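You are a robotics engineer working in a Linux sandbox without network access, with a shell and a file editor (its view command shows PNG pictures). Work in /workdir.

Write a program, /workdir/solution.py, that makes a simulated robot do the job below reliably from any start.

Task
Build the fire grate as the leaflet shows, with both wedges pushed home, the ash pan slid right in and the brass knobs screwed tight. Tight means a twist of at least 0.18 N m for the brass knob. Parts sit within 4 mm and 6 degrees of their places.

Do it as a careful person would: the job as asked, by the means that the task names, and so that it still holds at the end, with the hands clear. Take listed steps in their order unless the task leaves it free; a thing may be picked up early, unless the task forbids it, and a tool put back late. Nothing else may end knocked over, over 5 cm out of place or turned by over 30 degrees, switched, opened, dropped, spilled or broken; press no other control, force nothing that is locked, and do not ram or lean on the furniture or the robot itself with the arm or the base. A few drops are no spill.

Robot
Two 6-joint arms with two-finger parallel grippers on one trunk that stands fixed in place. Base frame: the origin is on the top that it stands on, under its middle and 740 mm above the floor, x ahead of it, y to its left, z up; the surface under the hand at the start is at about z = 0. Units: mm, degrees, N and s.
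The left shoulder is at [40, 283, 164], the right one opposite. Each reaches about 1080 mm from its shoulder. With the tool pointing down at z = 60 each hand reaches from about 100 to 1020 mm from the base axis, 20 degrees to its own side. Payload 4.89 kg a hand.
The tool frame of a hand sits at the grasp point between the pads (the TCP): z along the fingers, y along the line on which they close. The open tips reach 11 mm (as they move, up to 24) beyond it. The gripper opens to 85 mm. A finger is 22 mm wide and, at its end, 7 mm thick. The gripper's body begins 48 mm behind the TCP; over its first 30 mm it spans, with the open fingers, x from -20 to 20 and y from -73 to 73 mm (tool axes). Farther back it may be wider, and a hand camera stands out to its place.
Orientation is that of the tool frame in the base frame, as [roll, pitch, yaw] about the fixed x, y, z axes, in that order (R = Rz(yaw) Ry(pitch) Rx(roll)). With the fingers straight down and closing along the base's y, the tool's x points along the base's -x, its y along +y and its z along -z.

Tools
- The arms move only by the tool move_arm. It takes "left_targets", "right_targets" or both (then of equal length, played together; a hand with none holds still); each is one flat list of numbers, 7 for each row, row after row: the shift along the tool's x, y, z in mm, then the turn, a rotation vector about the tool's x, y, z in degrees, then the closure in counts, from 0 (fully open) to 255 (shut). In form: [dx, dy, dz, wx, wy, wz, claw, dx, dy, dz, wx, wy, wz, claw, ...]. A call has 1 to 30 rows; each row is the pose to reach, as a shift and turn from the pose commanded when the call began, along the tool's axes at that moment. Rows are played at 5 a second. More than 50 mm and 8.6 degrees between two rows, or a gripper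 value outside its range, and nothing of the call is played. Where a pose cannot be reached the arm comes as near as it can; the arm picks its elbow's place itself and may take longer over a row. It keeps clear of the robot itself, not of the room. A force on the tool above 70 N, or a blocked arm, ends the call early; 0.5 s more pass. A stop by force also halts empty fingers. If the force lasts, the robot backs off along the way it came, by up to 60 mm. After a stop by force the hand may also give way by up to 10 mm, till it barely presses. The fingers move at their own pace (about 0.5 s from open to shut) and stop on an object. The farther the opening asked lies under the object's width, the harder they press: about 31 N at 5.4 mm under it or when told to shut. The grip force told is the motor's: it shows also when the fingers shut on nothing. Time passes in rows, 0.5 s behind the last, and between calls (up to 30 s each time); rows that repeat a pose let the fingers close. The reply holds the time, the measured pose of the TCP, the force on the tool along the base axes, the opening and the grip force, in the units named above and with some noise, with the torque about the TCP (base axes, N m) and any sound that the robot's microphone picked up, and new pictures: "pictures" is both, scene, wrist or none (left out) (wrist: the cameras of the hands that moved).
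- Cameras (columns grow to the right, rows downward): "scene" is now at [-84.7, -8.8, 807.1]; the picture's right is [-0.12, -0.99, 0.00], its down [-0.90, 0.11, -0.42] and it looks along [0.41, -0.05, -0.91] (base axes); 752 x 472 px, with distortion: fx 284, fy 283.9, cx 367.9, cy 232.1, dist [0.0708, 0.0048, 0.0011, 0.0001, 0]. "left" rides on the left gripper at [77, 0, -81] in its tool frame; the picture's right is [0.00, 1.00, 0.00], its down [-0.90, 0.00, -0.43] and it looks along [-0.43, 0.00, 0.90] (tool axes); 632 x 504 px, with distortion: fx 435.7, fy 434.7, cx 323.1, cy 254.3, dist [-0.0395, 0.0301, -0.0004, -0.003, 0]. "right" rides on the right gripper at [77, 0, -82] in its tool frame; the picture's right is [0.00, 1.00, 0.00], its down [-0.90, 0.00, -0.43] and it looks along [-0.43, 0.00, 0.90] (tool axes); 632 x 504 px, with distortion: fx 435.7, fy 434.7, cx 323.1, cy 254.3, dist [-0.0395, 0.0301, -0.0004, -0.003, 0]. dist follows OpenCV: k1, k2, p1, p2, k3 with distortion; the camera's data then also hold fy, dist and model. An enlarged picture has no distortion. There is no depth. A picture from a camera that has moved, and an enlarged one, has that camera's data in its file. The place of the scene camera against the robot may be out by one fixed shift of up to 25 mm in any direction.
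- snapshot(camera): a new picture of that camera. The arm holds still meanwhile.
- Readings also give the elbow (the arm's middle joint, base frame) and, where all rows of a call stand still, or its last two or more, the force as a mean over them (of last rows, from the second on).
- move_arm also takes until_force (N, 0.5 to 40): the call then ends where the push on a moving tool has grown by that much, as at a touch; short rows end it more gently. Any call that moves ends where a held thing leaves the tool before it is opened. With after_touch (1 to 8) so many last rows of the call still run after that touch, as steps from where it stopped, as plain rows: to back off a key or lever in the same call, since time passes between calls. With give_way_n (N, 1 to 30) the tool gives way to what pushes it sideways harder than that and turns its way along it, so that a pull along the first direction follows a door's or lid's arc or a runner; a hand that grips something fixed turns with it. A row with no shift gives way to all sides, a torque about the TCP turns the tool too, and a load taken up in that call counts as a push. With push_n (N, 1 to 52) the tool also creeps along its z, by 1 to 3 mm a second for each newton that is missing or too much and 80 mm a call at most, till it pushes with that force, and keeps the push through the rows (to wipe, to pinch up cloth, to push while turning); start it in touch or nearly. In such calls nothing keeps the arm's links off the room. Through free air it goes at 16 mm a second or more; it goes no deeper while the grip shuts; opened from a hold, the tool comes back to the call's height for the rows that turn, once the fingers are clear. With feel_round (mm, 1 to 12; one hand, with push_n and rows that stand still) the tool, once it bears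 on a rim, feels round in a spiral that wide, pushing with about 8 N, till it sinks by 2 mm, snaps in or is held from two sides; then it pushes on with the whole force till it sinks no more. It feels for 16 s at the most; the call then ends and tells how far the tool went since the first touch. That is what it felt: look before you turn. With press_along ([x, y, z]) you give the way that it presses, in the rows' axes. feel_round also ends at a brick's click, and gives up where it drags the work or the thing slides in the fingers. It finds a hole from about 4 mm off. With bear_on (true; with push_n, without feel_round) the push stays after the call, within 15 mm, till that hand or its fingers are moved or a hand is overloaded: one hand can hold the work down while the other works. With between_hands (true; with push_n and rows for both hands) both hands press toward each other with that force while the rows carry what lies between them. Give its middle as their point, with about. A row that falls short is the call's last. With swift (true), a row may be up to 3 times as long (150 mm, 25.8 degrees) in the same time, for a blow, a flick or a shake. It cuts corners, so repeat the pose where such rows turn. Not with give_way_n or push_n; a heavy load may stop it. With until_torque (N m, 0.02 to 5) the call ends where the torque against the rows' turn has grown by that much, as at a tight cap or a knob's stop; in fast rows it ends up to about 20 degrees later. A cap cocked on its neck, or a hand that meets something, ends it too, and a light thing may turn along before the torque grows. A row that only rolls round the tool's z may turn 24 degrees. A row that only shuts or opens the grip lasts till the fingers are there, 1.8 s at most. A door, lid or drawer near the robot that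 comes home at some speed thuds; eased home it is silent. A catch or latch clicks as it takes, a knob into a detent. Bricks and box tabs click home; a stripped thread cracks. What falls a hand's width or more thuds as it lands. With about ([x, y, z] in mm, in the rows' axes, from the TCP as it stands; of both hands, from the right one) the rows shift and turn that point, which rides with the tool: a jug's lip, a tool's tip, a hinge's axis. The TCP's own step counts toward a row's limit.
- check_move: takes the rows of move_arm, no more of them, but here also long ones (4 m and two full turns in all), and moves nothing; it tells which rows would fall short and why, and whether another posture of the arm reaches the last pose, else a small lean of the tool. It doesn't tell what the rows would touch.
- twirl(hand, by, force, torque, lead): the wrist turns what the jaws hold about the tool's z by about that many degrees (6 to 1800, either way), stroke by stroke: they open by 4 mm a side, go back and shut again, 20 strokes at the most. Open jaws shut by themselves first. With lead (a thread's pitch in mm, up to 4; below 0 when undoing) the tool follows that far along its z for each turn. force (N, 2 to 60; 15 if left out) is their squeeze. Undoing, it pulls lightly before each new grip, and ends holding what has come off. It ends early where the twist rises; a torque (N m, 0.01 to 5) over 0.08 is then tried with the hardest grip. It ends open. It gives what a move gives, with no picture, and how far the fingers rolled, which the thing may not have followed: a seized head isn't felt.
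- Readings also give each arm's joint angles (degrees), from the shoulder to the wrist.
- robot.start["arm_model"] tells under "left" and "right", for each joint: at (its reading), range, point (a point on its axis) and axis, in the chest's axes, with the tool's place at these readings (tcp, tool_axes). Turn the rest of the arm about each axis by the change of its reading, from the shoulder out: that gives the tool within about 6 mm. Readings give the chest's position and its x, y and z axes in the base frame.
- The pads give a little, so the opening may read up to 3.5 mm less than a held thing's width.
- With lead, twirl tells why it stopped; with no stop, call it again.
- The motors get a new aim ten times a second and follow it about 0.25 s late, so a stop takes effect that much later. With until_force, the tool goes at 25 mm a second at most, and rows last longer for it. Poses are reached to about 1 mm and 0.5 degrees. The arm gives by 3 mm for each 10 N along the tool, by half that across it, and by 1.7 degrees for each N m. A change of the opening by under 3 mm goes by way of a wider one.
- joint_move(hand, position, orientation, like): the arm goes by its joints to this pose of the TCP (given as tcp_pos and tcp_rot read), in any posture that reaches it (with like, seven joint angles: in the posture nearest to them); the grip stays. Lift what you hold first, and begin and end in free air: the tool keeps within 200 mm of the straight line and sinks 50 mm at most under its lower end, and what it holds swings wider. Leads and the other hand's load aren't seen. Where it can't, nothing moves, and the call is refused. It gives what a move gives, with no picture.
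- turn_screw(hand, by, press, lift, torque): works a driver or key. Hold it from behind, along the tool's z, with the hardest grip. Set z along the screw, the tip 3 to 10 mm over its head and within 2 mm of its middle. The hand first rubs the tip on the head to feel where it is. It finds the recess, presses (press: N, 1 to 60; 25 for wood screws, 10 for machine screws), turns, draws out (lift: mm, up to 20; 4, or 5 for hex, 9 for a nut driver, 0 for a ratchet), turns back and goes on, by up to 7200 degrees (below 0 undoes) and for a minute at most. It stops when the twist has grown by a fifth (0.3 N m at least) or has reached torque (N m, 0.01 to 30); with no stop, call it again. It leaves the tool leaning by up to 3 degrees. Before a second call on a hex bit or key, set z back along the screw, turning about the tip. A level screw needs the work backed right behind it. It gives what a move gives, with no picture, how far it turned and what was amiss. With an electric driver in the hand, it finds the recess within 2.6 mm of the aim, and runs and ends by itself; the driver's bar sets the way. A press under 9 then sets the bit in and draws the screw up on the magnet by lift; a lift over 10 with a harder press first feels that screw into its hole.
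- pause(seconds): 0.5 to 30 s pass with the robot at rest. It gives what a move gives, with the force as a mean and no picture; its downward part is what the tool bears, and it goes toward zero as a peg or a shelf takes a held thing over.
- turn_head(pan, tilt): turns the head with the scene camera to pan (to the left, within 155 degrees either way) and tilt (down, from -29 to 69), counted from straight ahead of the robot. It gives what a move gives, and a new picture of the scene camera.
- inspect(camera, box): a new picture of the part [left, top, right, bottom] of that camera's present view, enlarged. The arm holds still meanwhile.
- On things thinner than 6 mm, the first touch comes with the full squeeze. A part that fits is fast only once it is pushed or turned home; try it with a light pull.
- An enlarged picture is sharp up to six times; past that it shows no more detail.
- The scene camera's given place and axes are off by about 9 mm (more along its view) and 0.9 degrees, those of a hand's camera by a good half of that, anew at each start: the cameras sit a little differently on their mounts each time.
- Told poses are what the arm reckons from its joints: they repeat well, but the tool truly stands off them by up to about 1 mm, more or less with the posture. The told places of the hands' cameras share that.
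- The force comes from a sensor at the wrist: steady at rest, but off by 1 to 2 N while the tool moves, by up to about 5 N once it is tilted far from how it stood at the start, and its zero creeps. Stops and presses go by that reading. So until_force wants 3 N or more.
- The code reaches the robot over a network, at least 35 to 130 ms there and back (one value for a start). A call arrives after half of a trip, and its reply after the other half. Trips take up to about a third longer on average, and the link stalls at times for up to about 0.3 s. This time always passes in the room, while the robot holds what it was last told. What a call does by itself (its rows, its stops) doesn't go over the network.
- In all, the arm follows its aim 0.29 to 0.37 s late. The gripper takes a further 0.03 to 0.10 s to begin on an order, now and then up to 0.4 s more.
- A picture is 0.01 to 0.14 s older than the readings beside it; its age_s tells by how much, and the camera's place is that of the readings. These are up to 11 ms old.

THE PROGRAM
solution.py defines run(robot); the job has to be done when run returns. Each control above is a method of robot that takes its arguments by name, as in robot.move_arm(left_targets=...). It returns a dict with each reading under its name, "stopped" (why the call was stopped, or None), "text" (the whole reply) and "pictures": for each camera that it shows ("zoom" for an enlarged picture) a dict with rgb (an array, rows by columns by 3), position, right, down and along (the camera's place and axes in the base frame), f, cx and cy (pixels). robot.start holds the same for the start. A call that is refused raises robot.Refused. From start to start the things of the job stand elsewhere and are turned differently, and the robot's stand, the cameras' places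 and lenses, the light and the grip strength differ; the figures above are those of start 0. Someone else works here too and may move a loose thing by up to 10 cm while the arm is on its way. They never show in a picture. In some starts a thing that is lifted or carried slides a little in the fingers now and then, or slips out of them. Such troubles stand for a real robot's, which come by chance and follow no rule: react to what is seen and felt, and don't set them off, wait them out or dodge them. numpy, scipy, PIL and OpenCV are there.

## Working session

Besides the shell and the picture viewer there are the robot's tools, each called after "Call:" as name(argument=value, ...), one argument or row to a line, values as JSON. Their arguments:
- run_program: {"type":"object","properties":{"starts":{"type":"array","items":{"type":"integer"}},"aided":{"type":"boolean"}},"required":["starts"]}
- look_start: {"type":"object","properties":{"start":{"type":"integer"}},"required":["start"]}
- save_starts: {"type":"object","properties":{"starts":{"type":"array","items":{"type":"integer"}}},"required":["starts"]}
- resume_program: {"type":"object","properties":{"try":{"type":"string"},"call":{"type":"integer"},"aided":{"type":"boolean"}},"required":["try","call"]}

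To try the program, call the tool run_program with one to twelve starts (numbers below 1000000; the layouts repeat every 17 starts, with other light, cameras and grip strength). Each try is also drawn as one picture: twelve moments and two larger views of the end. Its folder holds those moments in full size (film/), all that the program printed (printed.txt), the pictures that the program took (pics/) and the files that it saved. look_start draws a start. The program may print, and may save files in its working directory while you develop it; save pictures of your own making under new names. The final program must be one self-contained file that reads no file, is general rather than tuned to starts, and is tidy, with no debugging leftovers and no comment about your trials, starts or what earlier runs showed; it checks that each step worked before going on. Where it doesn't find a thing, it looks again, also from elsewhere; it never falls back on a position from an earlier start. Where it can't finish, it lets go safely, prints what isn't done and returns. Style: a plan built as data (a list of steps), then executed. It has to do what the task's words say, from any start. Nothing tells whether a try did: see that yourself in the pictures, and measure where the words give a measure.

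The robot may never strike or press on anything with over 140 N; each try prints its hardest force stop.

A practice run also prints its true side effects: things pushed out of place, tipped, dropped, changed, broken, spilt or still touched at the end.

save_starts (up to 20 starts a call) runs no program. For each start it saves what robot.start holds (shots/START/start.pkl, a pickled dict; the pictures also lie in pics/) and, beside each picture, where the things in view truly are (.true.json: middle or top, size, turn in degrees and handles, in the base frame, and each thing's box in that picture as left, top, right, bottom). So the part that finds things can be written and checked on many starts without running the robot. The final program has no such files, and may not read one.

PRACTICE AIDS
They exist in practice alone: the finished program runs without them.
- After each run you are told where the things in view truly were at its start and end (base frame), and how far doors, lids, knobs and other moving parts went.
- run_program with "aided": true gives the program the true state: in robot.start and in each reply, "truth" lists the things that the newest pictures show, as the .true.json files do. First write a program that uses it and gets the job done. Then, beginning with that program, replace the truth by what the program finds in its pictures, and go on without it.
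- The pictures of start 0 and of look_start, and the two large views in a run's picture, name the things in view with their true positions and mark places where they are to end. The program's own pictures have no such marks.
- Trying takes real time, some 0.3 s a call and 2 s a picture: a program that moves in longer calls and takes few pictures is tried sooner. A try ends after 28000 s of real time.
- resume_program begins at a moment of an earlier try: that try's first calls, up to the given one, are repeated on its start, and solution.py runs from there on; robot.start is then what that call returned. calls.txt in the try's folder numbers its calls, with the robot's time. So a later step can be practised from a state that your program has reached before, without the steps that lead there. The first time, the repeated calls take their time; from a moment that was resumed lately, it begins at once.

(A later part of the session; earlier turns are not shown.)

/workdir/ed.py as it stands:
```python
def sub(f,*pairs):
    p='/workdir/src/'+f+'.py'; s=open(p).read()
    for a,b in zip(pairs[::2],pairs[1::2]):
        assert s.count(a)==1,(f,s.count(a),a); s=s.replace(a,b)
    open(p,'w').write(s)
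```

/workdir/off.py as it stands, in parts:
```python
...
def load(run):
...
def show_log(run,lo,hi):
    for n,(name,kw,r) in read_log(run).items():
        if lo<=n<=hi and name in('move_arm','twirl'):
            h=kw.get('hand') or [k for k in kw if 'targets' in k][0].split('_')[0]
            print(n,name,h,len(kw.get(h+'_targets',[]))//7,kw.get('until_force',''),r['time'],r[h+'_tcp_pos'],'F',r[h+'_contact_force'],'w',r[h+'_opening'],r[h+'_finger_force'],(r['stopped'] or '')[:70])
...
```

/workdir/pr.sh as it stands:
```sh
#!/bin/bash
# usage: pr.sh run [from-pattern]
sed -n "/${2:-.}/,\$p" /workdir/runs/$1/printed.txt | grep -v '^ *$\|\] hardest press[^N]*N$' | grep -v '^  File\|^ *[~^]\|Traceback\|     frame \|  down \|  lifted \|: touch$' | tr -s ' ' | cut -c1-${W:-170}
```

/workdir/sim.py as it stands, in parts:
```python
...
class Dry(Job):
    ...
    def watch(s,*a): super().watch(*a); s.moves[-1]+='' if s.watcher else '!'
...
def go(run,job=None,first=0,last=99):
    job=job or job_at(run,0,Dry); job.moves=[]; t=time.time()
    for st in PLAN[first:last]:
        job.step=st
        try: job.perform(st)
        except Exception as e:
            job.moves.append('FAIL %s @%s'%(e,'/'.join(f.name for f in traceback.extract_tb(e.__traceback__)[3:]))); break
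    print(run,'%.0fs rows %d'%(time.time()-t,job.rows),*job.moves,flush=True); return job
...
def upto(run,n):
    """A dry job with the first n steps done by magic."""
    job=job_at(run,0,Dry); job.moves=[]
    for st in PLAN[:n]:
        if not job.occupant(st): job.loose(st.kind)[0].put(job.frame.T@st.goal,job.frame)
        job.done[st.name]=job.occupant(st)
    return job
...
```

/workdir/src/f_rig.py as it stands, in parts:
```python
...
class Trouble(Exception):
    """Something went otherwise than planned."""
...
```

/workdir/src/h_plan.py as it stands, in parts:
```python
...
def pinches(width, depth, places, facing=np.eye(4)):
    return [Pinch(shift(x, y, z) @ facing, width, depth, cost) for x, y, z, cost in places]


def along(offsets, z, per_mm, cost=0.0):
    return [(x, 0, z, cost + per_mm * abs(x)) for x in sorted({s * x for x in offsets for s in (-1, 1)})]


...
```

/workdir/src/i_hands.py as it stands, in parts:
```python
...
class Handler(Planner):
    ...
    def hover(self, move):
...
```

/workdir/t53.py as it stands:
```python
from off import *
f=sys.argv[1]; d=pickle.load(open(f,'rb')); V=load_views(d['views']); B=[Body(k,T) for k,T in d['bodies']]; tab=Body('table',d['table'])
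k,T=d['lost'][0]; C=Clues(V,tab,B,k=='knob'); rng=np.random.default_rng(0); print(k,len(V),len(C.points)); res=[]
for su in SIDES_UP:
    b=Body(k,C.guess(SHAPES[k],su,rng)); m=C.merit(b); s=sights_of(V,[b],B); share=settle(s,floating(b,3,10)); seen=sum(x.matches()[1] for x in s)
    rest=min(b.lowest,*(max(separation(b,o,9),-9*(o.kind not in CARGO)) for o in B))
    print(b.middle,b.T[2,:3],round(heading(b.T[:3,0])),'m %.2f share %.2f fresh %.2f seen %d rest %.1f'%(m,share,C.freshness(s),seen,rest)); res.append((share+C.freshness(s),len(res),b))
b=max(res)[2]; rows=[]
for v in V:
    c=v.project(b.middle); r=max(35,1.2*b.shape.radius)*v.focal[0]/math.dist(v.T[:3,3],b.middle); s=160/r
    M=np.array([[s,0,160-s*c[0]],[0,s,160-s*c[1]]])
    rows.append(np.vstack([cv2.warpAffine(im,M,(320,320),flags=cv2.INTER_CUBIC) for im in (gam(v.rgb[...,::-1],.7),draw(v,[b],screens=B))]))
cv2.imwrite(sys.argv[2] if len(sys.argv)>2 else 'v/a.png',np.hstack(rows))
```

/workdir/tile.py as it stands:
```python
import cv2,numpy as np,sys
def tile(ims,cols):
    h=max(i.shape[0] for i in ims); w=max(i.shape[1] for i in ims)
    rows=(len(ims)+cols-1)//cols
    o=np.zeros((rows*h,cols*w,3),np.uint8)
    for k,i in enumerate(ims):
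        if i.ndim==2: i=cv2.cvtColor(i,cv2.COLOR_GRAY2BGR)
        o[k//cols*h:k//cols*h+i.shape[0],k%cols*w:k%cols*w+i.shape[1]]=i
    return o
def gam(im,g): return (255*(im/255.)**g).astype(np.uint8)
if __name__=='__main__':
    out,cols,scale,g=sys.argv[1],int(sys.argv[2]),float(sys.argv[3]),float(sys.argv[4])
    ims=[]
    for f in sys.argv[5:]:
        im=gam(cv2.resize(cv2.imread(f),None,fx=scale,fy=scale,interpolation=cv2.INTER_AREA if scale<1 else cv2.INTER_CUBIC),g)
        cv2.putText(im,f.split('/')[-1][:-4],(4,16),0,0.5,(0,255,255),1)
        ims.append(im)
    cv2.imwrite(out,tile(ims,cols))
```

```bash
cd /workdir && cat > simall.sh <<'E'
#!/bin/bash
cd /workdir; (OMP_NUM_THREADS=1 python3 sim.py $(head -8 layouts.txt) > v/l1.txt 2>&1 &  OMP_NUM_THREADS=1 python3 sim.py $(tail -9 layouts.txt) > v/l2.txt 2>&1; wait); cat v/l1.txt v/l2.txt
E
chmod +x simall.sh; ./simall.sh
```

```text
017_start0 33s rows 2912 baL2 baL2 baL2 baL2 baL3 baL5 baL6 keR3 weR3 weR1 weR3 weL1 fiR1 paL1 poR1 poR1 plR3 twL7 knR1 knR1 knR1 knL1
019_start18 49s rows 3053 baL3 baL3 baL3 baL3 baL3 baR3 baL6 keR4 weR1 weL1 weR1 weR1 fiR1 paL1 poR2 poR1 plR5 twR4 twR2 knL1 knL1 knR1 knR1
019_start19 30s rows 2983 baL2 baL2 baL2 baL3 baL4 baL4 baL5 keR2 weR1 weL1 weR2 weR1 fiR1 paL1 poR2 poR1 plL4 twR3 twR2 knL1 knL1 knR1 knL1
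015_start3 30s rows 3019 baL2 baL2 baL1 baR2 baL2 baL2 baL6 keR4 weR1 weL1 weR2 weR1 fiR1 paL1 poR1 poR1 plR8 twR6 twR1 knR1 knL1 knR1 knR1
019_start21 41s rows 3085 baR2 baL2 baL2 baL2 baL2 baR9 baL10 keR3 weR1 weR2 weR4 weR3 weL1 fiR1 paL2 poR1 poR1 plL5 twR11 twR1 knR1 knR1 knR1 knR1
019_start22 38s rows 2963 baL2 baL2 baL1 baL2 baL3 baL3 baL3 keR4 weR2 weL1 weR3 weR1 fiR1 paL1 poR2 poR1 plR4 twR4 twR2 knL1 knL1 knR1 knR1
017_start6 41s rows 3252 baL2 baL2 baL2 baL2 baL3 baL8 baL9 keR2 weL2 weL2 weL5 weL1 fiR2 knL1 paL1 poR2 poR1 plR11 plR2 twR8 twR2 knR2 knR3 knR2 knL1 knL1
019_start7 84s rows 2945 baL3 baL3 baL5 baL5 baL2 baR6 baR6 keR4 weR1 weL1 weR1 weR1 fiR1 paL1 poR1 poR1 plR7 twR3 twR2 knR1 knL1 knR1 knR1
019_start25 35s rows 3043 baL2 baL2 baL1 baL2 baL3 baL3 baL5 keR2 weL1 weL1 weR2 weR1 fiR1 paL1 poR2 poR1 plR10 plR2 twR1 knL2 knL1 knR1 knL1
019_start9 32s rows 2984 baL2 baL2 baL2 baL2 baL3 baL4 baL8 keR2 weR1 weL1 weR2 weR1 fiR1 twR4 paL1 poR2 poR1 plR4 twR1 knR2 knL1 knR3 knR1
019_start27 52s rows 2846 baL2 baL2 baL2 baL2 baL5 baL5 baL6 keR4 weR3 weL1 weR2 weR1 fiR1 paL1 poR2 poR1 plR2 twR3 knL1 knL1 knL1 knL1
019_start11 42s rows 3101 baL2 baL2 baL1 baL2 baR3 baR5 baR7 keR4 weR3 weL1 weR3 weR3 weR1 fiR1 paL1 poR1 poR1 plL4 twR6 twL4 knR1 knL1 knR1 knR1
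019_start29 31s rows 2806 baL2 baL2 baL2 baL2 baL3 baL2 baL4 keR2 weR3 weL1 weR4 weR1 fiR1 paL1 poR2 poR1 plR3 twR4 knL2 knL1 knR1 knR1
017_start13 34s rows 2991 baL2 baL2 baL2 baL2 baL2 baL2 baR7 keR2 weL1 weR1 weR8 weL1 fiR2 paL1 poR1 poR1 plR3 twL6 knR1 knL1 knR2 knL1 knL1
015_start14 39s rows 2806 baL2 baL2 baL1 baL2 baL3 baL3 baL3 keR2 weR2 weL1 weL8 weR1 fiR1 paL1 poR1 poR1 plR3 twR2 knL1 knL1 knR1 knL1
019_start15 41s rows 2821 baL2 baL2 baR2 baL3 baL3 baL4 baL4 keR2 weR1 weL1 weL1 weR1 fiR1 paL1 poR2 poR1 plR4 twL4 knL1 knL1 knR1 knL1
019_start16 31s rows 2897 baL2 baL2 baL1 baL2 baL2 baL2 baL2 keR4 weR1 weL1 weR1 weR1 fiR1 paL1 poR2 poR1 plR7 twL5 knL1 knL1 knR1 knL1
```

```bash
cd /workdir && grep -h "move .*cost \([6-9]\|1[0-9]\)\." -A6 runs/017_*/printed.txt runs/019_*/printed.txt | grep "move\|lifted\|Trouble" | tr -s ' ' | awk '/move/{c=$NF; if(c>=6){printf "\n%s",$0; p=1} else p=0; next} p{printf " => %s",substr($0,1,70)}' | sed 's/lifted.* w /ok w /' | sort | cut -c1-175
```

```text
 move bar [ 49. 178. 0.] left at [16.9 0. 28.2] z [-0.3 0. -1. ] open 33.8 cost 6.1 =>  ok w 12.1
 move bar [ 87. 259. 0.] left at [-20. 0. 28.3] z [ 0.5 0. -0.9] open 33.8 cost 7.5 =>  ok w 12.0
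 move bar [ 94. 303. 0.] left at [-16.5 0. 34.1] z [ 0.5 -0.3 -0.8] open 25.8 cost 10.4 =>  ok w 12.1
 move bar [113. 216. 0.] right at [ 4.9 0. 28.2] z [-0.3 0. -1. ] open 33.8 cost 6.5 =>  ok w 11.9
 move bar [115. 252. 0.] left at [ 8. 0. 28.3] z [-0.5 0. -0.9] open 25.8 cost 6.3 =>  ok w 12.0
 move bar [129. -6. 0.] right at [18.2 0. 31.3] z [-0.5 -0.2 -0.9] open 25.8 cost 7.4 =>  ok w 11.9
 move bar [133. 287. 0.] right at [-12.1 0. 26.7] z [ 0.7 0. -0.7] open 33.8 cost 6.3 =>  ok w 12.1
 move bar [161. 626. 0.] left at [-16.5 0. 34.1] z [ 0.5 0.3 -0.8] open 33.8 cost 9.4 =>  ok w 12.0
 move bar [183. 539. 0.] left at [-23. 0. 31.9] z [ 0. 0.3 -0.9] open 33.8 cost 8.0 =>  ok w 12.4
 move bar [240. 468. 0.] right at [17.6 0. 31.1] z [-0.3 0.2 -1. ] open 33.8 cost 9.5 =>  ok w 12.1
 move bar [380. 479. 0.] right at [27.9 0. 28.2] z [-0.3 0. -1. ] open 33.8 cost 7.0 =>  ok w 11.9
 move bar [400. 470. 0.] right at [-4.9 0. 28.2] z [ 0.3 0. -1. ] open 33.8 cost 6.4 =>  ok w 11.9
 move keeper [ 413. -331. 0.] left at [-81.4 0. 27.8] z [ 0.3 0. -1. ] open 44.6 cost 9.5 =>  ok w 22.8
 move keeper [ 468. -182. 0.] left at [-75. 0. 25.8] z [ 0. 0. -1.] open 44.6 cost 7.8 =>  ok w 22.8
 move plain rail [ 157. -396. 0.] right at [88.8 0. 26.7] z [-0.7 0. -0.7] open 33.4 cost 10.4 =>  ok w 12.1
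 move plain rail [ 246. -416. 0.] right at [-52.5 0. 28.3] z [ 0.5 0. -0.9] open 33.4 cost 6.9 =>  ok w 11.9
 move plain rail [ 43. -280. 0.] right at [28.1 0. 31. ] z [-0.7 -0.3 -0.7] open 33.4 cost 10.6 =>  ok w 12.0
 move plain rail [ 45. -195. 0.] right at [ 5.9 0. 28.2] z [-0.3 0. -1. ] open 33.4 cost 6.6 =>  ok w 12.2 => Trouble: DEV drop at [ 49.8 -172.7 233. ]
 move twisted rail [ 131. -251. 0.] left at [15. 0. 26.1] z [ 0. 0. -1.] open 33 cost 6.9 =>  ok w 12.1
 move twisted rail [ 185. -382. 0.] right at [35.2 0. 32.6] z [-0.5 0.3 -0.8] open 33 cost 11.1 => Trouble: the fingers closed to 0.0 mm on the twisted rail
 move twisted rail [ 186. -382. 0.] right at [-2.5 0. 31. ] z [-0.7 0.3 -0.7] open 25 cost 11.3 => Trouble: the twisted rail did not come up (stopped in row 4 (right han
 move twisted rail [ 187. -382. 1.] right at [ 2.6 0. 30.9] z [ 0.7 -0.3 -0.7] open 25 cost 11.0 => Trouble: the twisted rail did not come up (stopped in row 4 (right han
 move twisted rail [ 189. -382. 0.] right at [-2.5 0. 31. ] z [-0.7 0.3 -0.7] open 25 cost 11.1 => Trouble: the twisted rail did not come up (stopped in row 4 (right han
 move twisted rail [ 189. -382. 1.] right at [-2.5 0. 30.9] z [-0.7 0.3 -0.7] open 33 cost 10.9 => Trouble: the twisted rail did not come up (stopped in row 4 (right han
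 move twisted rail [91. 4. 0.] right at [95. 0. 26.1] z [ 0. 0. -1.] open 30.2 cost 8.2 =>  ok w 8.7
 move wedge [ 380. -333. 0.] right at [-9.4 0. 28.3] z [ 0.5 0. -0.9] open 18.4 cost 8.1 =>  ok w 13.9
 move wedge [ 395. -210. 0.] right at [30. 0. 29.6] z [ 0. 0.3 -1. ] open 10.2 cost 8.6 =>  ok w 5.7
 move wedge [ 395. -403. 0.] left at [ 9.8 0. 26.7] z [-0.7 0. -0.7] open 18.4 cost 9.4 =>  ok w 14.1 => Trouble: DEV drop at [ 419.9 -238.1 110.7]
```

```bash
cd /workdir && python3 - <<'E'
from ed import sub
sub('h_plan','"twisted rail": pinches(11, 6, along((0, 15, 30), 6, 0.08)),','"twisted rail": pinches(11, 3, along((0, 15, 30), 3, 0.08)),',
 'cost = pinch.cost + 0.05 * lean + 0.25 * abs(roll) + 0.3 * (pinch.depth - depth)','cost = pinch.cost + 0.05 * lean + 0.25 * abs(roll) + 0.3 * (pinch.depth - depth) - 2 * min(depth, 0)')
sub('i_hands','''        self.failed = self.failed[:-1]
''','','''            raise Trouble(f"the {move.part.kind} did not come up ({stopped})")
''','''            raise Trouble(f"the {move.part.kind} did not come up ({stopped})")
        self.failed.pop()
''','''        self.failed.append((arm, tool))
''','','''        self.hover(move)
        self.refit_part''','''        self.failed.append((move.arm, move.part.T @ move.grasp.take))
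        self.hover(move)
        self.refit_part''','WOBBLE = {"twisted rail": (25, 8)}','WOBBLE = {"twisted rail": (25, 8), "pan": (10, 3)}')
sub('j_job','"pan": (0, -75, 0)','"pan": (0, -75, 3)','''        self.hover(move)
        self.watch(move.arm, part.middle''','''        self.failed.append((move.arm, part.T @ move.grasp.take))
        self.hover(move)
        self.failed.pop()
        self.watch(move.arm, part.middle''')
E
cat > t58.py <<'E'
from sim import *
run,a,b=sys.argv[1],int(sys.argv[2]),int(sys.argv[3]); job=upto(run,a); go(run,job,a,b)
E
python3 t58.py 019_start21 18 19 -v
```

```text
   move twisted rail [ 185. -382.    0.] left at [78.5  0.  28.3] z [-0.5  0.  -0.9] open 22.2 cost 11.9
   move twisted rail [380. 140.   0.] left at [ 0.   0.  26.1] z [ 0.  0. -1.] open 33 cost 1.7
019_start21 27s rows 250 twL12 twL2
```

```bash
cd /workdir && for d in runs/019_* runs/017_*; do echo "== $d"; awk '/^CK/{ck=$0; next} /Trouble/ && !/DEV/{print substr(ck,1,28) " :: " substr($0,10,90)}' $d/printed.txt | head -7; done
```

```text
== runs/019_start11
CK 12_471 fireback call 471  :: the right arm ended 68 mm short (stopped in row 4 (right hand): the held thing left the to
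CK 12_495 fireback call 495  :: the fingers closed to 0.0 mm on the fireback
CK 12_517 fireback call 517  :: the fireback did not come up (stopped in row 8 (right hand): the held thing left the tool;
CK 12_541 fireback call 541  :: the right arm ended 165 mm short (stopped in row 4 (right hand): the held thing left the t
CK 16 right post call 819 t  :: no post was found
CK 16_819 right post call 81 :: no post was found
CK 16_986 right post call 98 :: no post was found
== runs/019_start15
CK 00 bar 1 call 54 t 100.0  :: the bar did not come up (stopped in row 11 (left hand): the held thing left the tool; the 
CK 06 bar 4 call 205 t 404.5 :: the left arm ended 100 mm short (stopped in row 1 (left hand): the held thing left the too
CK 08 left wedge in call 286 :: the wedge does not go in
CK 12_487 fireback call 487  :: the fireback did not come up (stopped in row 9 (right hand): the held thing left the tool;
CK 12_511 fireback call 511  :: the knob is not where it was
CK 12_612 fireback call 612  :: no hand can bring the fireback to its place
CK 12_732 fireback call 732  :: no hand can bring the fireback to its place
== runs/019_start16
CK 12_357 fireback call 357  :: no hand can bring the fireback to its place
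CK 12_405 fireback call 405  :: no hand can bring the fireback to its place
CK 12_418 fireback call 418  :: no hand can bring the fireback to its place
CK 12_433 fireback call 433  :: no hand can bring the fireback to its place
== runs/019_start18
CK 02 bar 2 call 97 t 185.5  :: the left arm ended 302 mm short (stopped in row 8 (left hand): the held thing left the too
CK 03 bar 6 call 145 t 301.9 :: the left arm ended 100 mm short (stopped in row 11 (left hand): the held thing left the to
CK 07 keeper call 276 t 569. :: the keeper did not come up (stopped in row 8 (right hand): the held thing left the tool; t
CK 21 right knob in call 747 :: the knob did not come up (stopped in row 10 (right hand): the held thing left the tool; th
== runs/019_start19
CK 08 left wedge in call 281 :: the wedge did not come up (stopped in row 8 (right hand): the held thing left the tool; th
CK 08_288 left wedge in call :: the wedge did not come up (stopped in row 13 (right hand): the held thing left the tool; t
CK 12_459 fireback call 459  :: no hand can bring the fireback to its place
CK 12_477 fireback call 477  :: no hand can bring the fireback to its place
CK 12_490 fireback call 490  :: no hand can bring the fireback to its place
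CK 12_505 fireback call 505  :: no hand can bring the fireback to its place
CK 16 right post call 631 t  :: no hand can bring the post to its place
== runs/019_start21
CK 13_379 ash pan in call 37 :: no pan was found
CK 13_526 ash pan in call 52 :: no pan was found
CK 13_676 ash pan in call 67 :: no pan was found
CK 13_821 ash pan in call 82 :: no pan was found
CK 18 twisted rail call 1201 :: the fingers closed to 0.0 mm on the twisted rail
CK 18_1207 twisted rail call :: the twisted rail did not come up (stopped in row 4 (right hand): the held thing left the t
CK 18_1232 twisted rail call :: the twisted rail did not come up (stopped in row 4 (right hand): the held thing left the t
== runs/019_start22
CK 18 twisted rail call 522  :: the fingers closed to 0.0 mm on the twisted rail
== runs/019_start25
CK 08_241 left wedge in call :: the wedge does not go in
CK 13_448 ash pan in call 44 :: no pan was found
CK 13_597 ash pan in call 59 :: no pan was found
CK 13_746 ash pan in call 74 :: no pan was found
CK 13_892 ash pan in call 89 :: no pan was found
== runs/019_start27
CK 05 bar 5 call 188 t 407.8 :: the left arm ended 109 mm short (stopped in row 8 (left hand): the held thing left the too
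CK 13_470 ash pan in call 47 :: the pan is not seen in the fingers
CK 13_498 ash pan in call 49 :: the pan is not seen in its place
CK 13 ash pan in call 562 t  :: the pan did not come up (stopped in row 6 (left hand): the force on the tool changed by as
CK 13_568 ash pan in call 56 :: the fingers closed to 0.0 mm on the pan
CK 15 left post call 624 t 1 :: the pan did not come up (stopped in row 6 (left hand): the force on the tool changed by as
CK 15_631 left post call 631 :: the pan did not come up (stopped in row 6 (left hand): the force on the tool changed by as
== runs/019_start29
== runs/019_start7
CK 10 right wedge in call 44 :: no wedge was found
CK 10_446 right wedge in cal :: no hand can bring the wedge to its place
CK 10_550 right wedge in cal :: no hand can bring the wedge to its place
CK 10_563 right wedge in cal :: no hand can bring the wedge to its place
CK 10_578 right wedge in cal :: no hand can bring the wedge to its place
== runs/019_start9
CK 13 ash pan in call 392 t  :: the pan is not where it was
CK 13_418 ash pan in call 41 :: the pan has slid too far in the fingers
== runs/017_start0
== runs/017_start13
CK 21 right knob in call 534 :: the fingers closed to 0.0 mm on the knob
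CK 21_540 right knob in call :: no hand can bring the knob to its place
CK 21_557 right knob in call :: no hand can bring the knob to its place
CK 21_572 right knob in call :: no hand can bring the knob to its place
CK 21_585 right knob in call :: no hand can bring the knob to its place
CK 21_598 right knob in call :: no hand can bring the knob to its place
CK 21_613 right knob in call :: no hand can bring the knob to its place
== runs/017_start6
CK 04 bar 3 call 141 t 258.2 :: the left arm ended 0 mm short (stopped in row 7 (left hand): the held thing left the tool;
CK 08 left wedge in call 255 :: the fingers closed to 0.0 mm on the wedge
== runs/017_start8
CK 14 ash pan home call 369  :: the pan is not seen in its place
```

```bash
cd /workdir && grep -h DROPS runs/019_start{9,18,22,29,7}/printed.txt; for s in 11 15; do ./pr.sh 019_start$s 'CK 12 ' | grep -v '^ \[' | W=150 head -24| cut -c1-150; echo; done; ./pr.sh 019_start22 'CK 18 ' | head -9;  ./pr.sh 019_start9 'CK 13 ' | head -16; python3 -c "
import cv2,numpy as np,glob
F=sorted(glob.glob('runs/019_start11/o04[7-9]*look*')+glob.glob('runs/019_start11/o05[0-4]*look*')+glob.glob('runs/019_start15/o04[89]*look*')+glob.glob('runs/019_start15/o051*look*')); print(F)
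ims=[cv2.imread(f) for f in F]+[np.zeros((504,632,3),np.uint8)]*6
cv2.imwrite('v/a.png',np.vstack([np.hstack(ims[:3]),np.hstack(ims[3:6])]))"
```

```text
DROPS {'keeper': 0.19, 'fireback': 0.28, 'left post': 0.17, 'plain rail': 0.58}
DROPS {'keeper': 0.15, 'ash pan in': 0.58, 'right post': 0.58, 'plain rail': 0.13}
DROPS {'keeper': 0.22, 'fireback': 0.54, 'left post': 0.21, '': 0.3}
DROPS {'right wedge in': 0.51, 'fireback': 0.41, 'twisted rail': 0.2, '': 0.41}
DROPS {'left wedge in': 0.48, 'fireback': 0.16, 'left post': 0.52, '': 0.45}
CK 12 fireback call 461 t 955.5 cpu 94
 move fireback [ 517. -361. 8.] right at [ 0. 0. 78.6] z [ 0. 0. -1.] open 27 cost 0.8
 look 464 0.94 [-0.2 -0.9 0. 0. 0. -0. ]
Trouble: DEV drop at [ 517.9 -348.7 179.1]
 @ 471 perform/set_in/lower/fetch/travel/dropping 
CK 12_471 fireback call 471 t 975.9 cpu 94
 doubt knob [ 450. -245. 17.] 0.31 1.2
 found fireback 1.62 [ 503. -352.8 31. ] [-0. 1. 0.]
 found knob 2.1 [ 445.2 -238.1 15.8] [0. 0. 1.]
 move fireback [ 548. -345. 31.] right at [-96.5 9.5 38.4] z [-0.3 -1. 0. ] open 85 cost 1.8
 look 490 0.95 [-0.4 -0. -0.1 0. -0.4 -0. ]
 move fireback [ 550. -353. 90.] left at [ 0. 0. 78.6] z [ 0. 0. -1.] open 27 cost 1.1
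Trouble: the right arm ended 68 mm short (stopped in row 4 (right hand): the held thing left the tool; the commanded pose is now the measured one)
 @ 495 perform/set_in/lower/fetch/pick_up/hand_over/travel/dropping/follow 
CK 12_495 fireback call 495 t 1040.0 cpu 103
 found fireback 1.66 [ 545.1 -360. 28.8] [ 0.2 -1. 0.2]
 move fireback [ 578. -329. 20.] right at [101.5 -9.5 38.4] z [-0.3 1. -0. ] open 85 cost 1.3
 look 514 0.95 [ 0.5 0.1 0.2 0. -0.1 0. ]
Trouble: the fingers closed to 0.0 mm on the fireback
 @ 517 perform/set_in/lower/fetch/pick_up/hand_over/take/grip 
CK 12_517 fireback call 517 t 1095.7 cpu 108
 doubt fireback [ 545. -360. 30.] 0.23 0.9
 found fireback 1.68 [ 550.9 -366.1 27.3] [-0.2 1. 0.1]
 move fireback [ 568. -324. 23.] right at [-101.5 9.5 38.4] z [ 0.3 -1. 0. ] open 85 cost 1.1

CK 12 fireback call 477 t 918.3 cpu 74
 move fireback [ 516. -260. 8.] right at [ 0. 0. 78.6] z [ 0. 0. -1.] open 27 cost 0.8
 look 480 0.94 [-0.6 -0.9 0. 0. 0. -0.1]
Trouble: DEV drop at [ 519.1 -248.6 179.9]
 @ 487 perform/set_in/lower/fetch/travel/dropping 
CK 12_487 fireback call 487 t 939.1 cpu 75
 doubt knob [ 425. -216. 17.] 0.21 1.2
 found fireback 1.69 [ 494. -252.2 31.3] [ 0. 1. -0.1]
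 found knob 2.08 [ 410. -229.3 11.9] [ 0.3 -0.9 0.3]
 move fireback [ 536. -234. 35.] right at [101.5 9.5 38.4] z [-0.3 -1. 0. ] open 85 cost 1.2
 look 507 0.94 [ 0.4 -0. -0.1 -0. -0. 0. ]
Trouble: the fireback did not come up (stopped in row 9 (right hand): the held thing left the tool; the commanded pose is now the measured one)
 @ 511 perform/set_in/lower/fetch/pick_up/hand_over/take 
CK 12_511 fireback call 511 t 1001.7 cpu 83
 found fireback 1.61 [ 489. -234.7 25.5] [-0.1 -0.9 -0.4]
 move knob [ 431. -152. 0.] right at [-6. 0. 30.7] z [ 0.5 0. -0.9] open 42 cost 2.9
 look 532 0.91 [1.9 0.1 0. 0. 0. 0.3]
 move knob [ 380. -140. 0.] left at [ 0. 0. 32.3] z [ 0. 0. -1.] open 50 cost 1.2
 look 557 0.91 [ 0. -0. 0. 0. 0. 1.]
 move knob [ 380. -140. 0.] left at [ 0. 0. 32.3] z [ 0. 0. -1.] open 50 cost 1.2
 look 585 0.91 [-0.5 -0.1 0. 0. 0. 1.1]
 move knob [ 380. -140. 0.] left at [ 0. 0. 32.3] z [ 0. 0. -1.] open 50 cost 1.2
 look 612 0.0 [0. 0. 0. 0. 0. 0.]
Trouble: the knob is not where it was

CK 18 twisted rail call 522 t 1017.8 cpu 75
 move twisted rail [ 144. -263. 0.] right at [ 5.5 0. 28.3] z [-0.5 0. -0.9] open 33 cost 3.6
 look 524 0.9 [-0.2 0.2 0. 0. 0. -0.1]
 move twisted rail [ 275. -175. 0.] right at [ 0. 0. 26.1] z [ 0. 0. -1.] open 33 cost 1.7
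 look 549 0.84 [-0.2 -1. 0. 0. 0. -0.7]
Trouble: the fingers closed to 0.0 mm on the twisted rail
 @ 552 perform/set_in/lower/fetch/pick_up/take/grip 
CK 18_552 twisted rail call 552 t 1085.0 cpu 78
 doubt twisted rail [ 275. -176. 6.] 0.0 0.1
CK 13 ash pan in call 392 t 738.6 cpu 50
 move twisted rail [234. -96. 0.] right at [30. 0. 26.1] z [ 0. 0. -1.] open 33 cost 4.0
 look 394 0.89 [0.3 0.8 0. 0. 0. 0.1]
 move pan [574. 448. 0.] left at [ 0. -73.3 28.6] z [ 0. 0. -1.] open 36 cost 1.1
 look 418 0.34 [ -2.2 -11.7 0. 0. 0. 0.1]
Trouble: the pan is not where it was
 @ 418 perform/start_pan/fetch/pick_up/take/refit_part 
CK 13_418 ash pan in call 418 t 802.3 cpu 55
 doubt pan [593. 435. 13.] 0.17 1.1
 found pan 1.53 [641. 482.4 11.7] [ 0. -0. 1.]
 move pan [622. 496. 0.] left at [ 0. -73.3 28.6] z [ 0. 0. -1.] open 36 cost 1.0
 look 436 0.76 [ 0.3 0.1 0. 0. 0. -0. ]
 grip 446 [0.4, 0.75] [ 0.1 0.3 -0.4 0. 11.6 0.3]
Trouble: the pan has slid too far in the fingers
 @ 446 perform/start_pan/line_up 
CK 13_446 ash pan in call 446 t 870.8 cpu 61
['runs/019_start11/o0490_look.jpg', 'runs/019_start11/o0514_look.jpg', 'runs/019_start11/o0537_look.jpg', 'runs/019_start15/o0480_look.jpg']
```

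View /workdir/v/a.png

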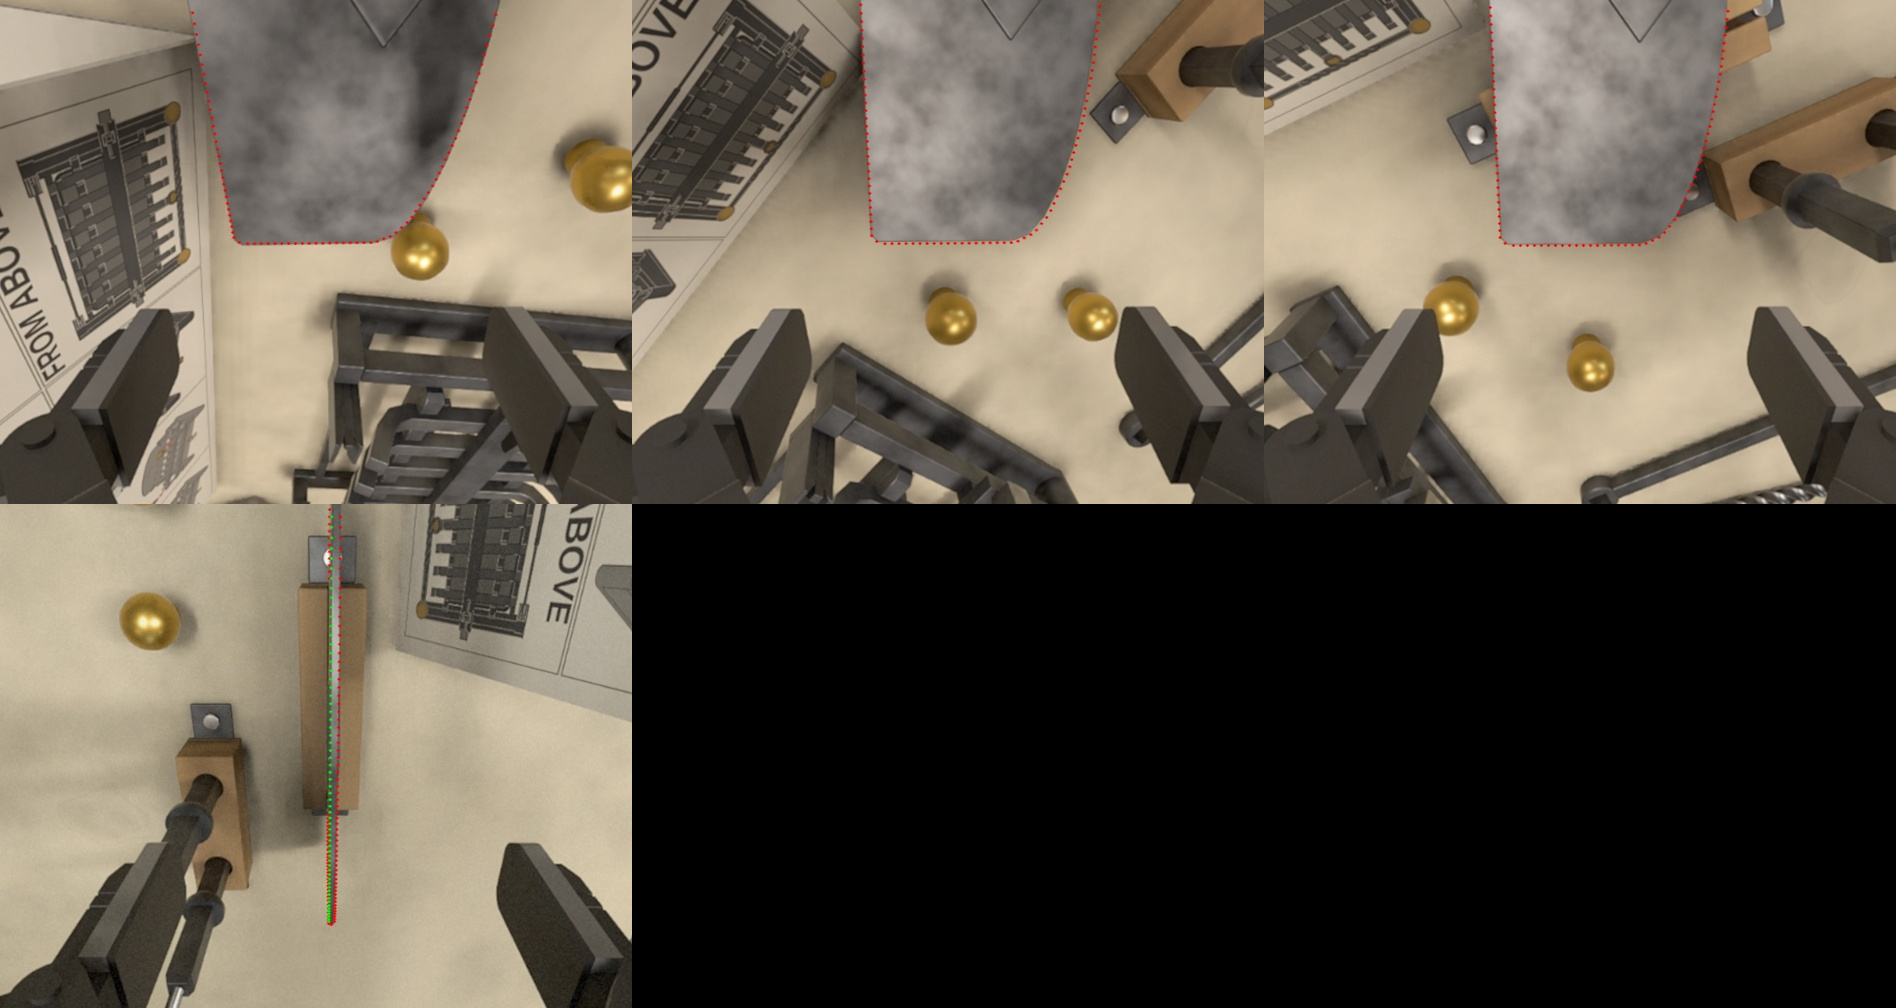

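```bash
cd /workdir && for s in 9 22 29 7; do sed -n '/CK 12 /,/CK 13 /p' runs/019_start$s/printed.txt | grep -v '^ *\[\|frame\|down\|@' | tr -s ' ' | head -16| cut -c1-150; echo; done; grep -h "lifted" runs/019_start11/printed.txt | sed -n '12,16p'; python3 -c "
from off import *
show_log('019_start11',491,496); show_log('019_start11',538,543); show_log('019_start15',508,512)"
```

```text
CK 12 fireback call 343 t 635.9 cpu 43
 move fireback [ 516. -261. 8.] right at [ 0. 0. 78.6] z [ 0. 0. -1.] open 27 cost 0.8
 look 346 0.97 [-0.8 -0.9 0. 0. 0. 0. ]
 lifted 350 F [-0.6 -0.5 -4.5] M [ 9. -9. 0.] w 5.7
Trouble: DEV drop at [ 521.2 -214.2 179.2]
CK 12_353 fireback call 353 t 656.5 cpu 43
 found fireback 1.46 [ 522.7 -219.6 74.4] [-0. 0. 1.]
 move fireback [ 523. -220. 29.] right at [ 0. 0. 78.6] z [ 0. 0. -1.] open 27 cost 0.9
 look 373 0.93 [ 0.8 0.2 0. -0. 0. 0.1]
 lifted 377 F [-0.6 -0.5 -4.7] M [ 8. -8. 0.] w 5.7
 grip 382 [0.87, 0.84] [ 1.2 0.7 -0.6 -0.5 -0.8 0.3]
 in 385 [-0.1 0.3 1. 0.1 -0.1 0.1] F [-1. -0.9 2.4] M [ -8. -12. 3.] w 5.7
 seat 391 [0.87, 0.94] [ 0.3 -0.2 0. -0. -0. -0.1]
CK 13 ash pan in call 392 t 738.6 cpu 50

CK 12 fireback call 332 t 619.4 cpu 50
 move fireback [ 466. -261. 8.] right at [ 0. 0. 78.6] z [ 0. 0. -1.] open 27 cost 0.9
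 look 335 0.95 [-0.6 -0.4 0. 0. 0. 0. ]
 lifted 339 F [-0.4 -0.7 -4.8] M [ 8. -6. -5.] w 5.6
Trouble: DEV drop at [ 493. -114. 179.4]
CK 12_342 fireback call 342 t 640.5 cpu 50
 found fireback 1.41 [ 493.2 -120.5 44.7] [-0. 0. 1.]
 move fireback [ 493. -120. 0.] right at [ 0. 0. 78.6] z [ 0. 0. -1.] open 27 cost 1.3
 look 362 0.79 [0.2 0.2 0. 0. 0. 0.1]
 lifted 366 F [-0.2 -0.3 -4.9] M [ 4. -3. -4.] w 5.6
 grip 372 [0.9, 0.85] [-0.4 0.5 -0.2 -0.3 0.4 0.4]
 in 375 [ 0.3 0. -0.2 0.2 -0. -0.1] F [-0.6 -0.1 -1.3] M [-20. -6. -8.] w 5.6
 seat 381 [0.87, 0.94] [-0.2 -0.4 0. 0. -0. 0. ]
CK 13 ash pan in call 382 t 724.1 cpu 57

CK 12 fireback call 355 t 673.0 cpu 42
 move fireback [ 517. -260. 8.] right at [ 0. 0. 78.6] z [ 0. 0. -1.] open 27 cost 0.8
 look 358 0.97 [-0.2 -1.9 0. 0. 0. -0. ]
 lifted 362 F [ 0. -0.5 -3.5] M [ 8. 2. -1.] w 5.6
Trouble: DEV drop at [ 519. -167.2 178.8]
CK 12_365 fireback call 365 t 694.7 cpu 43
 found fireback 1.53 [ 496.9 -129.9 49.5] [-0.2 -0.7 0.7]
 move fireback [ 528. -141. 19.] right at [-7.3 0. 76.6] z [ 0.5 0. -0.9] open 27 cost 3.7
 look 386 0.85 [ 1.1 -0.1 0.2 0. 0. -0. ]
 lifted 390 F [ 3.2 -4.3 -4.1] M [40. 46. 51.] w 5.6
 grip 398 [0.93, 0.88] [-0.6 -0.1 -0.4 0.2 -0.2 -0.1]
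 in 401 [ 0.4 -0. -0.5 -0.1 -0. -0.2] F [-1.5 0. -1.4] M [ 12. -19. 14.] w 5.6
 seat 407 [0.94, 0.98] [ 0. 0. 0. -0. -0. 0.]
CK 13 ash pan in call 409 t 794.6 cpu 50

CK 12 fireback call 621 t 1504.0 cpu 241
 move fireback [ 516. -360. 8.] right at [ 0. 0. 78.6] z [ 0. 0. -1.] open 27 cost 0.8
 look 623 0.96 [ 0.2 -0.8 0. 0. 0. 0. ]
 lifted 627 F [ 0.3 -0.2 -5.7] M [ 3. 4. -1.] w 5.6
Trouble: DEV drop at [ 514.4 -359.8 176.3]
CK 12_630 fireback call 630 t 1525.1 cpu 244
 found fireback 1.85 [ 514.9 -365.6 53.8] [-0. -0. 1.]
 move fireback [ 515. -365. 8.] right at [ 0. 0. 78.6] z [ 0. 0. -1.] open 27 cost 0.8
 look 648 0.96 [-0.5 -0.2 -0. 0. 0. -0.1]
 lifted 652 F [ 0.7 -0.1 -5.3] M [-1. 9. 0.] w 5.6
 grip 657 [0.38, 0.89] [ 0. 0.6 14.1 -0.3 0.3 0.1]
 in 660 [ 0.1 0.2 -0.3 -0.2 -0.1 0.1] F [ 0. -0.6 -2. ] M [1. 5. 1.] w 5.6
 seat 666 [0.91, 0.98] [-0.3 0.1 0. -0. 0. -0.2]
CK 13 ash pan in call 667 t 1607.2 cpu 253

     lifted 327 F [ 0.9 -0.6 -0.4] M [ 9. 12. -1.] w 5.7
     lifted 352 F [ 0.2 -0.5 -0.2] M [ 7.  3. -2.] w 14.0
     lifted 392 F [-0.4 -0.4 -0.6] M [ 4. -9. -1.] w 5.7
     lifted 417 F [ 0.3 -0.2 -0.4] M [ 3.  5. -2.] w 14.0
     lifted 468 F [ 0.   0.  -4.4] M [ 0. -1. -2.] w 5.7
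491 move_arm right 5  1030.4 [497.0, -266.3, 81.1] F [0.0, -0.4, 0.3] w 85.3 0.0 
492 move_arm right 9 6 1032.9 [495.1, -255.8, 40.2] F [-0.2, -0.3, 0.3] w 85.3 0.0 
493 move_arm right 2  1034.8 [494.7, -255.5, 40.5] F [-1.1, 0.4, 1.3] w 75.9 34.7 
494 move_arm right 13 16 1038.4 [496.5, -263.7, 99.9] F [-0.5, -1.2, -3.0] w 74.5 30.7 
495 move_arm right 22  1040.0 [497.0, -263.4, 155.2] F [-0.4, -0.3, 0.3] w 0.0 28.8 stopped in row 4 (right hand): the held thing left the tool; the comma
496 move_arm right 2  1041.1 [497.0, -263.6, 154.7] F [-0.1, -0.2, 0.0] w 0.0 28.7 
538 move_arm right 5  1150.4 [464.7, -313.6, 100.0] F [0.2, -0.2, 0.7] w 85.3 0.0 
539 move_arm right 9 6 1152.9 [464.1, -319.1, 57.8] F [0.0, -0.1, 1.2] w 85.3 0.0 
540 move_arm right 2  1154.1 [464.4, -318.9, 58.2] F [-0.5, -0.9, 3.6] w 75.3 35.0 
541 move_arm right 13 16 1156.3 [464.9, -319.3, 84.4] F [0.1, 0.0, 0.4] w 0.0 27.1 stopped in row 8 (right hand): the held thing left the tool; the comma
542 move_arm right 2  1157.4 [464.8, -319.0, 84.4] F [0.4, -0.1, 0.5] w 0.0 27.3 
543 move_arm right 12  1160.5 [493.7, -291.9, 222.6] F [0.0, -0.6, 0.6] w 0.0 27.4 
508 move_arm right 5  994.7 [542.1, -353.5, 85.7] F [0.9, -0.5, 0.4] w 85.0 0.2 
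509 move_arm right 9 6 997.2 [540.4, -343.3, 43.3] F [0.3, -0.9, -0.4] w 85.0 0.0 
510 move_arm right 2  999.1 [540.2, -343.2, 44.2] F [-0.1, -2.9, -0.1] w 74.9 29.6 
511 move_arm right 13 16 1001.7 [541.3, -343.8, 75.6] F [1.1, -0.3, 0.1] w 0.0 25.3 stopped in row 9 (right hand): the held thing left the tool; the comma
512 move_arm right 2  1002.8 [541.3, -343.8, 75.7] F [0.8, 0.0, -0.1] w 0.0 25.3 
```

```bash
cd /workdir && for d in runs/019_* runs/017_*; do echo "$d $(python3 -c "
import pickle
f=open('$d/log.pkl','rb');F=[]
try:
  while len(F)<6:
    n,nm,kw,r=pickle.load(f)
    if r.get('left_opening',0)>5 and r.get('left_finger_force',0)>10: F.append(r['left_finger_force'])
except EOFError: pass
print(max(F))") $(awk '/move pan/{p=1} p&&/ grip /{print; p=0}' $d/printed.txt | tr -s ' ' | tr '\n' ';')"; done; ./pr.sh 019_start19 'CK 16 ' | head -24; python3 t53.py $(ls runs/019_start19/search06* | head -1) > /dev/null;  python3 t53.py $(ls runs/019_start7/search03* | head -1) v/b.png; ./pr.sh 019_start7 'CK 08 ' | grep -v '@\|^ \['| head -40; python3 -c "
import cv2,numpy as np
a,b=cv2.imread('v/a.png'),cv2.imread('v/b.png'); w=min(a.shape[1],b.shape[1]); cv2.imwrite('v/a.png',np.vstack([a[:,:w],b[:,:w]]))"
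```

```text
runs/019_start11 36.5  grip 608 [0.89, 0.83] [-0.4 -0.2 0.6 0.4 0.7 0.2];
runs/019_start15 31.0  grip 891 [0.27, 0.78] [-0.1 0.4 0.1 -0. 11.3 0.1]; grip 922 [0.24, 0.75] [-0.9 -0.5 0.9 -0. -9.4 0.1];
runs/019_start16 41.1  grip 486 [0.82, 0.85] [ 1.3 -0.4 -0.3 -0.2 0.8 -0.4];
runs/019_start18 32.2  grip 512 [0.83, 0.81] [-1.7 0.2 -0.5 0. 0.7 0.2];
runs/019_start19 35.2  grip 558 [0.86, 0.87] [-1.3 -0.1 -0.4 0.2 0.5 0.1];
runs/019_start21 21.1  grip 1146 [0.93, 0.88] [-0.7 -0.1 0.5 -0.2 0.2 0.1];
runs/019_start22 21.0  grip 396 [0.45, 0.77] [ 0.3 0.5 0.5 -0. 9.3 0.3];
runs/019_start25 44.3  grip 1372 [0.94, 0.88] [ 0.1 0.5 -0.1 -0. 0.2 0.1];
runs/019_start27 27.1  grip 498 [0.15, 0.41, 0.36] [-0.3 0.1 -5. 0.1 14.7 0.1]; grip 533 [0.52, 0.66, 0.56] [ 0.4 -1. -1.5 0.2 -2.9 0.3];
runs/019_start29 29.2  grip 422 [0.79, 0.7] [-0.4 -0.1 -0. 0. -0.1 -0. ];
runs/019_start7 20.7  grip 679 [0.3, 0.77] [ 0.3 0.1 0.3 0. 10.5 0.2];
runs/019_start9 24.2  grip 446 [0.4, 0.75] [ 0.1 0.3 -0.4 0. 11.6 0.3]; grip 481 [0.28, 0.7, 0.66] [ 0.2 -0.2 1. 0.2 -7.9 0. ];
runs/017_start0 31.3  grip 357 [0.85, 0.84] [-0.1 0.4 -0.4 -0.4 1.2 0. ];
runs/017_start13 38.0  grip 368 [0.89, 0.82] [-0.4 0.2 -0.5 -0.3 0.3 0.1];
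runs/017_start6 42.2  grip 422 [0.78, 0.68] [-0.3 -0.7 -0.4 0.3 0. -0.1];
runs/017_start8 30.5  grip 355 [0.77, 0.72] [-0.2 -0.1 0.1 -0. 0.7 0.3];
CK 16 right post call 631 t 1278.4 cpu 97
Trouble: no hand can bring the post to its place
 @ 631 perform/set_in/lower/fetch 
CK 16_631 right post call 631 t 1278.4 cpu 136
Trouble: no hand can bring the post to its place
 @ 645 perform/set_in/lower/fetch 
CK 16_645 right post call 645 t 1343.5 cpu 177
Trouble: no hand can bring the post to its place
 @ 660 perform/set_in/lower/fetch 
CK 16_660 right post call 660 t 1408.8 cpu 212
Trouble: no hand can bring the post to its place
 @ 673 perform/set_in/lower/fetch 
CK 16_673 right post call 673 t 1469.6 cpu 243
Trouble: no hand can bring the post to its place
 @ 688 perform/set_in/lower/fetch 
CK 16_688 right post call 688 t 1535.1 cpu 281
Not done ['right post', 'plain rail']
undone []
wedge 6 2833
[556.3 390.6  14.6] [ 0.1 -0.4  0.9] 175 m 0.00 share 0.62 fresh 0.57 seen 468 rest -4.2
[562.2 215.3   2.5] [-0.2  0.3 -0.9] 76 m 0.00 share 0.58 fresh 0.64 seen 381 rest -4.4
[554.  391.7   6.6] [-0.  -0.2  1. ] 178 m 0.00 share 0.51 fresh 0.54 seen 272 rest -4.0
[552.8 225.4  17.2] [ 0.4 -0.6 -0.7] -104 m 0.00 share 0.41 fresh 0.48 seen 598 rest -3.7
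[559.4 223.6  13.7] [-0.6  0.6 -0.5] 59 m 0.00 share 0.48 fresh 0.51 seen 578 rest -3.1
[559.6 393.3   7.4] [-0.1  0.4 -0.9] 169 m 0.00 share 0.61 fresh 0.60 seen 407 rest -3.5
CK 08 left wedge in call 237 t 518.0 cpu 98
 move wedge [ 402. -249. 0.] right at [-2. 0. 27.6] z [ 0. 0. -1.] open 35.4 cost 1.4
 look 239 0.96 [-0.1 0.1 0. 0. 0. 0.1]
Trouble: DEV drop at [ 438.1 -107.1 129.9]
CK 08_246 left wedge in call 246 t 537.5 cpu 99
 not found wedge
 not found wedge
 not found wedge
 not found wedge
 not found wedge
 not found wedge
 not found wedge
 move wedge [ 427. -324. 0.] right at [-2. 0. 27.6] z [ 0. 0. -1.] open 35.4 cost 1.4
 look 399 0.96 [-0.2 -0.4 0. 0. 0. -0.4]
 grip 410 [0.94, 0.89] [ 0.1 0.3 -0.2 0.3 0.5 0.1]
 crept 421 12.9 12.6 False F [ 0.2 0.5 -0.4] M [-6. 4. 0.] w 13.9
 seat 427 [0.88, 0.96] [ 2.6 0. -0. 0. -0. 0. ]
CK 09 left wedge home call 429 t 997.3 cpu 159
 move wedge [427. 95. 66.] left at [-2. 0. 27.6] z [ 0. 0. -1.] open 35.4 cost 1.4
 seat 435 [0.94, 1.03] [ 2.5 -0. 0. 0. 0. 0.1]
 crept 439 0.7 0.7 False F [ 0.4 0.2 -0.9] M [10. 13. -3.] w 13.9
 seat 445 [0.92, 1.02] [ 3.5 0.6 0. 0. 0. -0.1]
CK 10 right wedge in call 446 t 1025.6 cpu 160
Trouble: no wedge was found
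CK 10_446 right wedge in call 446 t 1025.6 cpu 160
 not found wedge
 not found wedge
 not found wedge
 found wedge 1.31 [373.3 -17.6 14. ] [ 0. -0.9 0.5]
Trouble: no hand can bring the wedge to its place
CK 10_550 right wedge in call 550 t 1292.2 cpu 208
Trouble: no hand can bring the wedge to its place
CK 10_563 right wedge in call 563 t 1339.8 cpu 219
 doubt wedge [373. -18. 14.] 0.59 2.2
Trouble: no hand can bring the wedge to its place
CK 10_578 right wedge in call 578 t 1383.8 cpu 229
Trouble: no hand can bring the wedge to its place
CK 10_591 right wedge in call 591 t 1424.6 cpu 238
 doubt wedge [373. -18. 14.] 0.59 2.8
Not done: SKIP right wedge in
```

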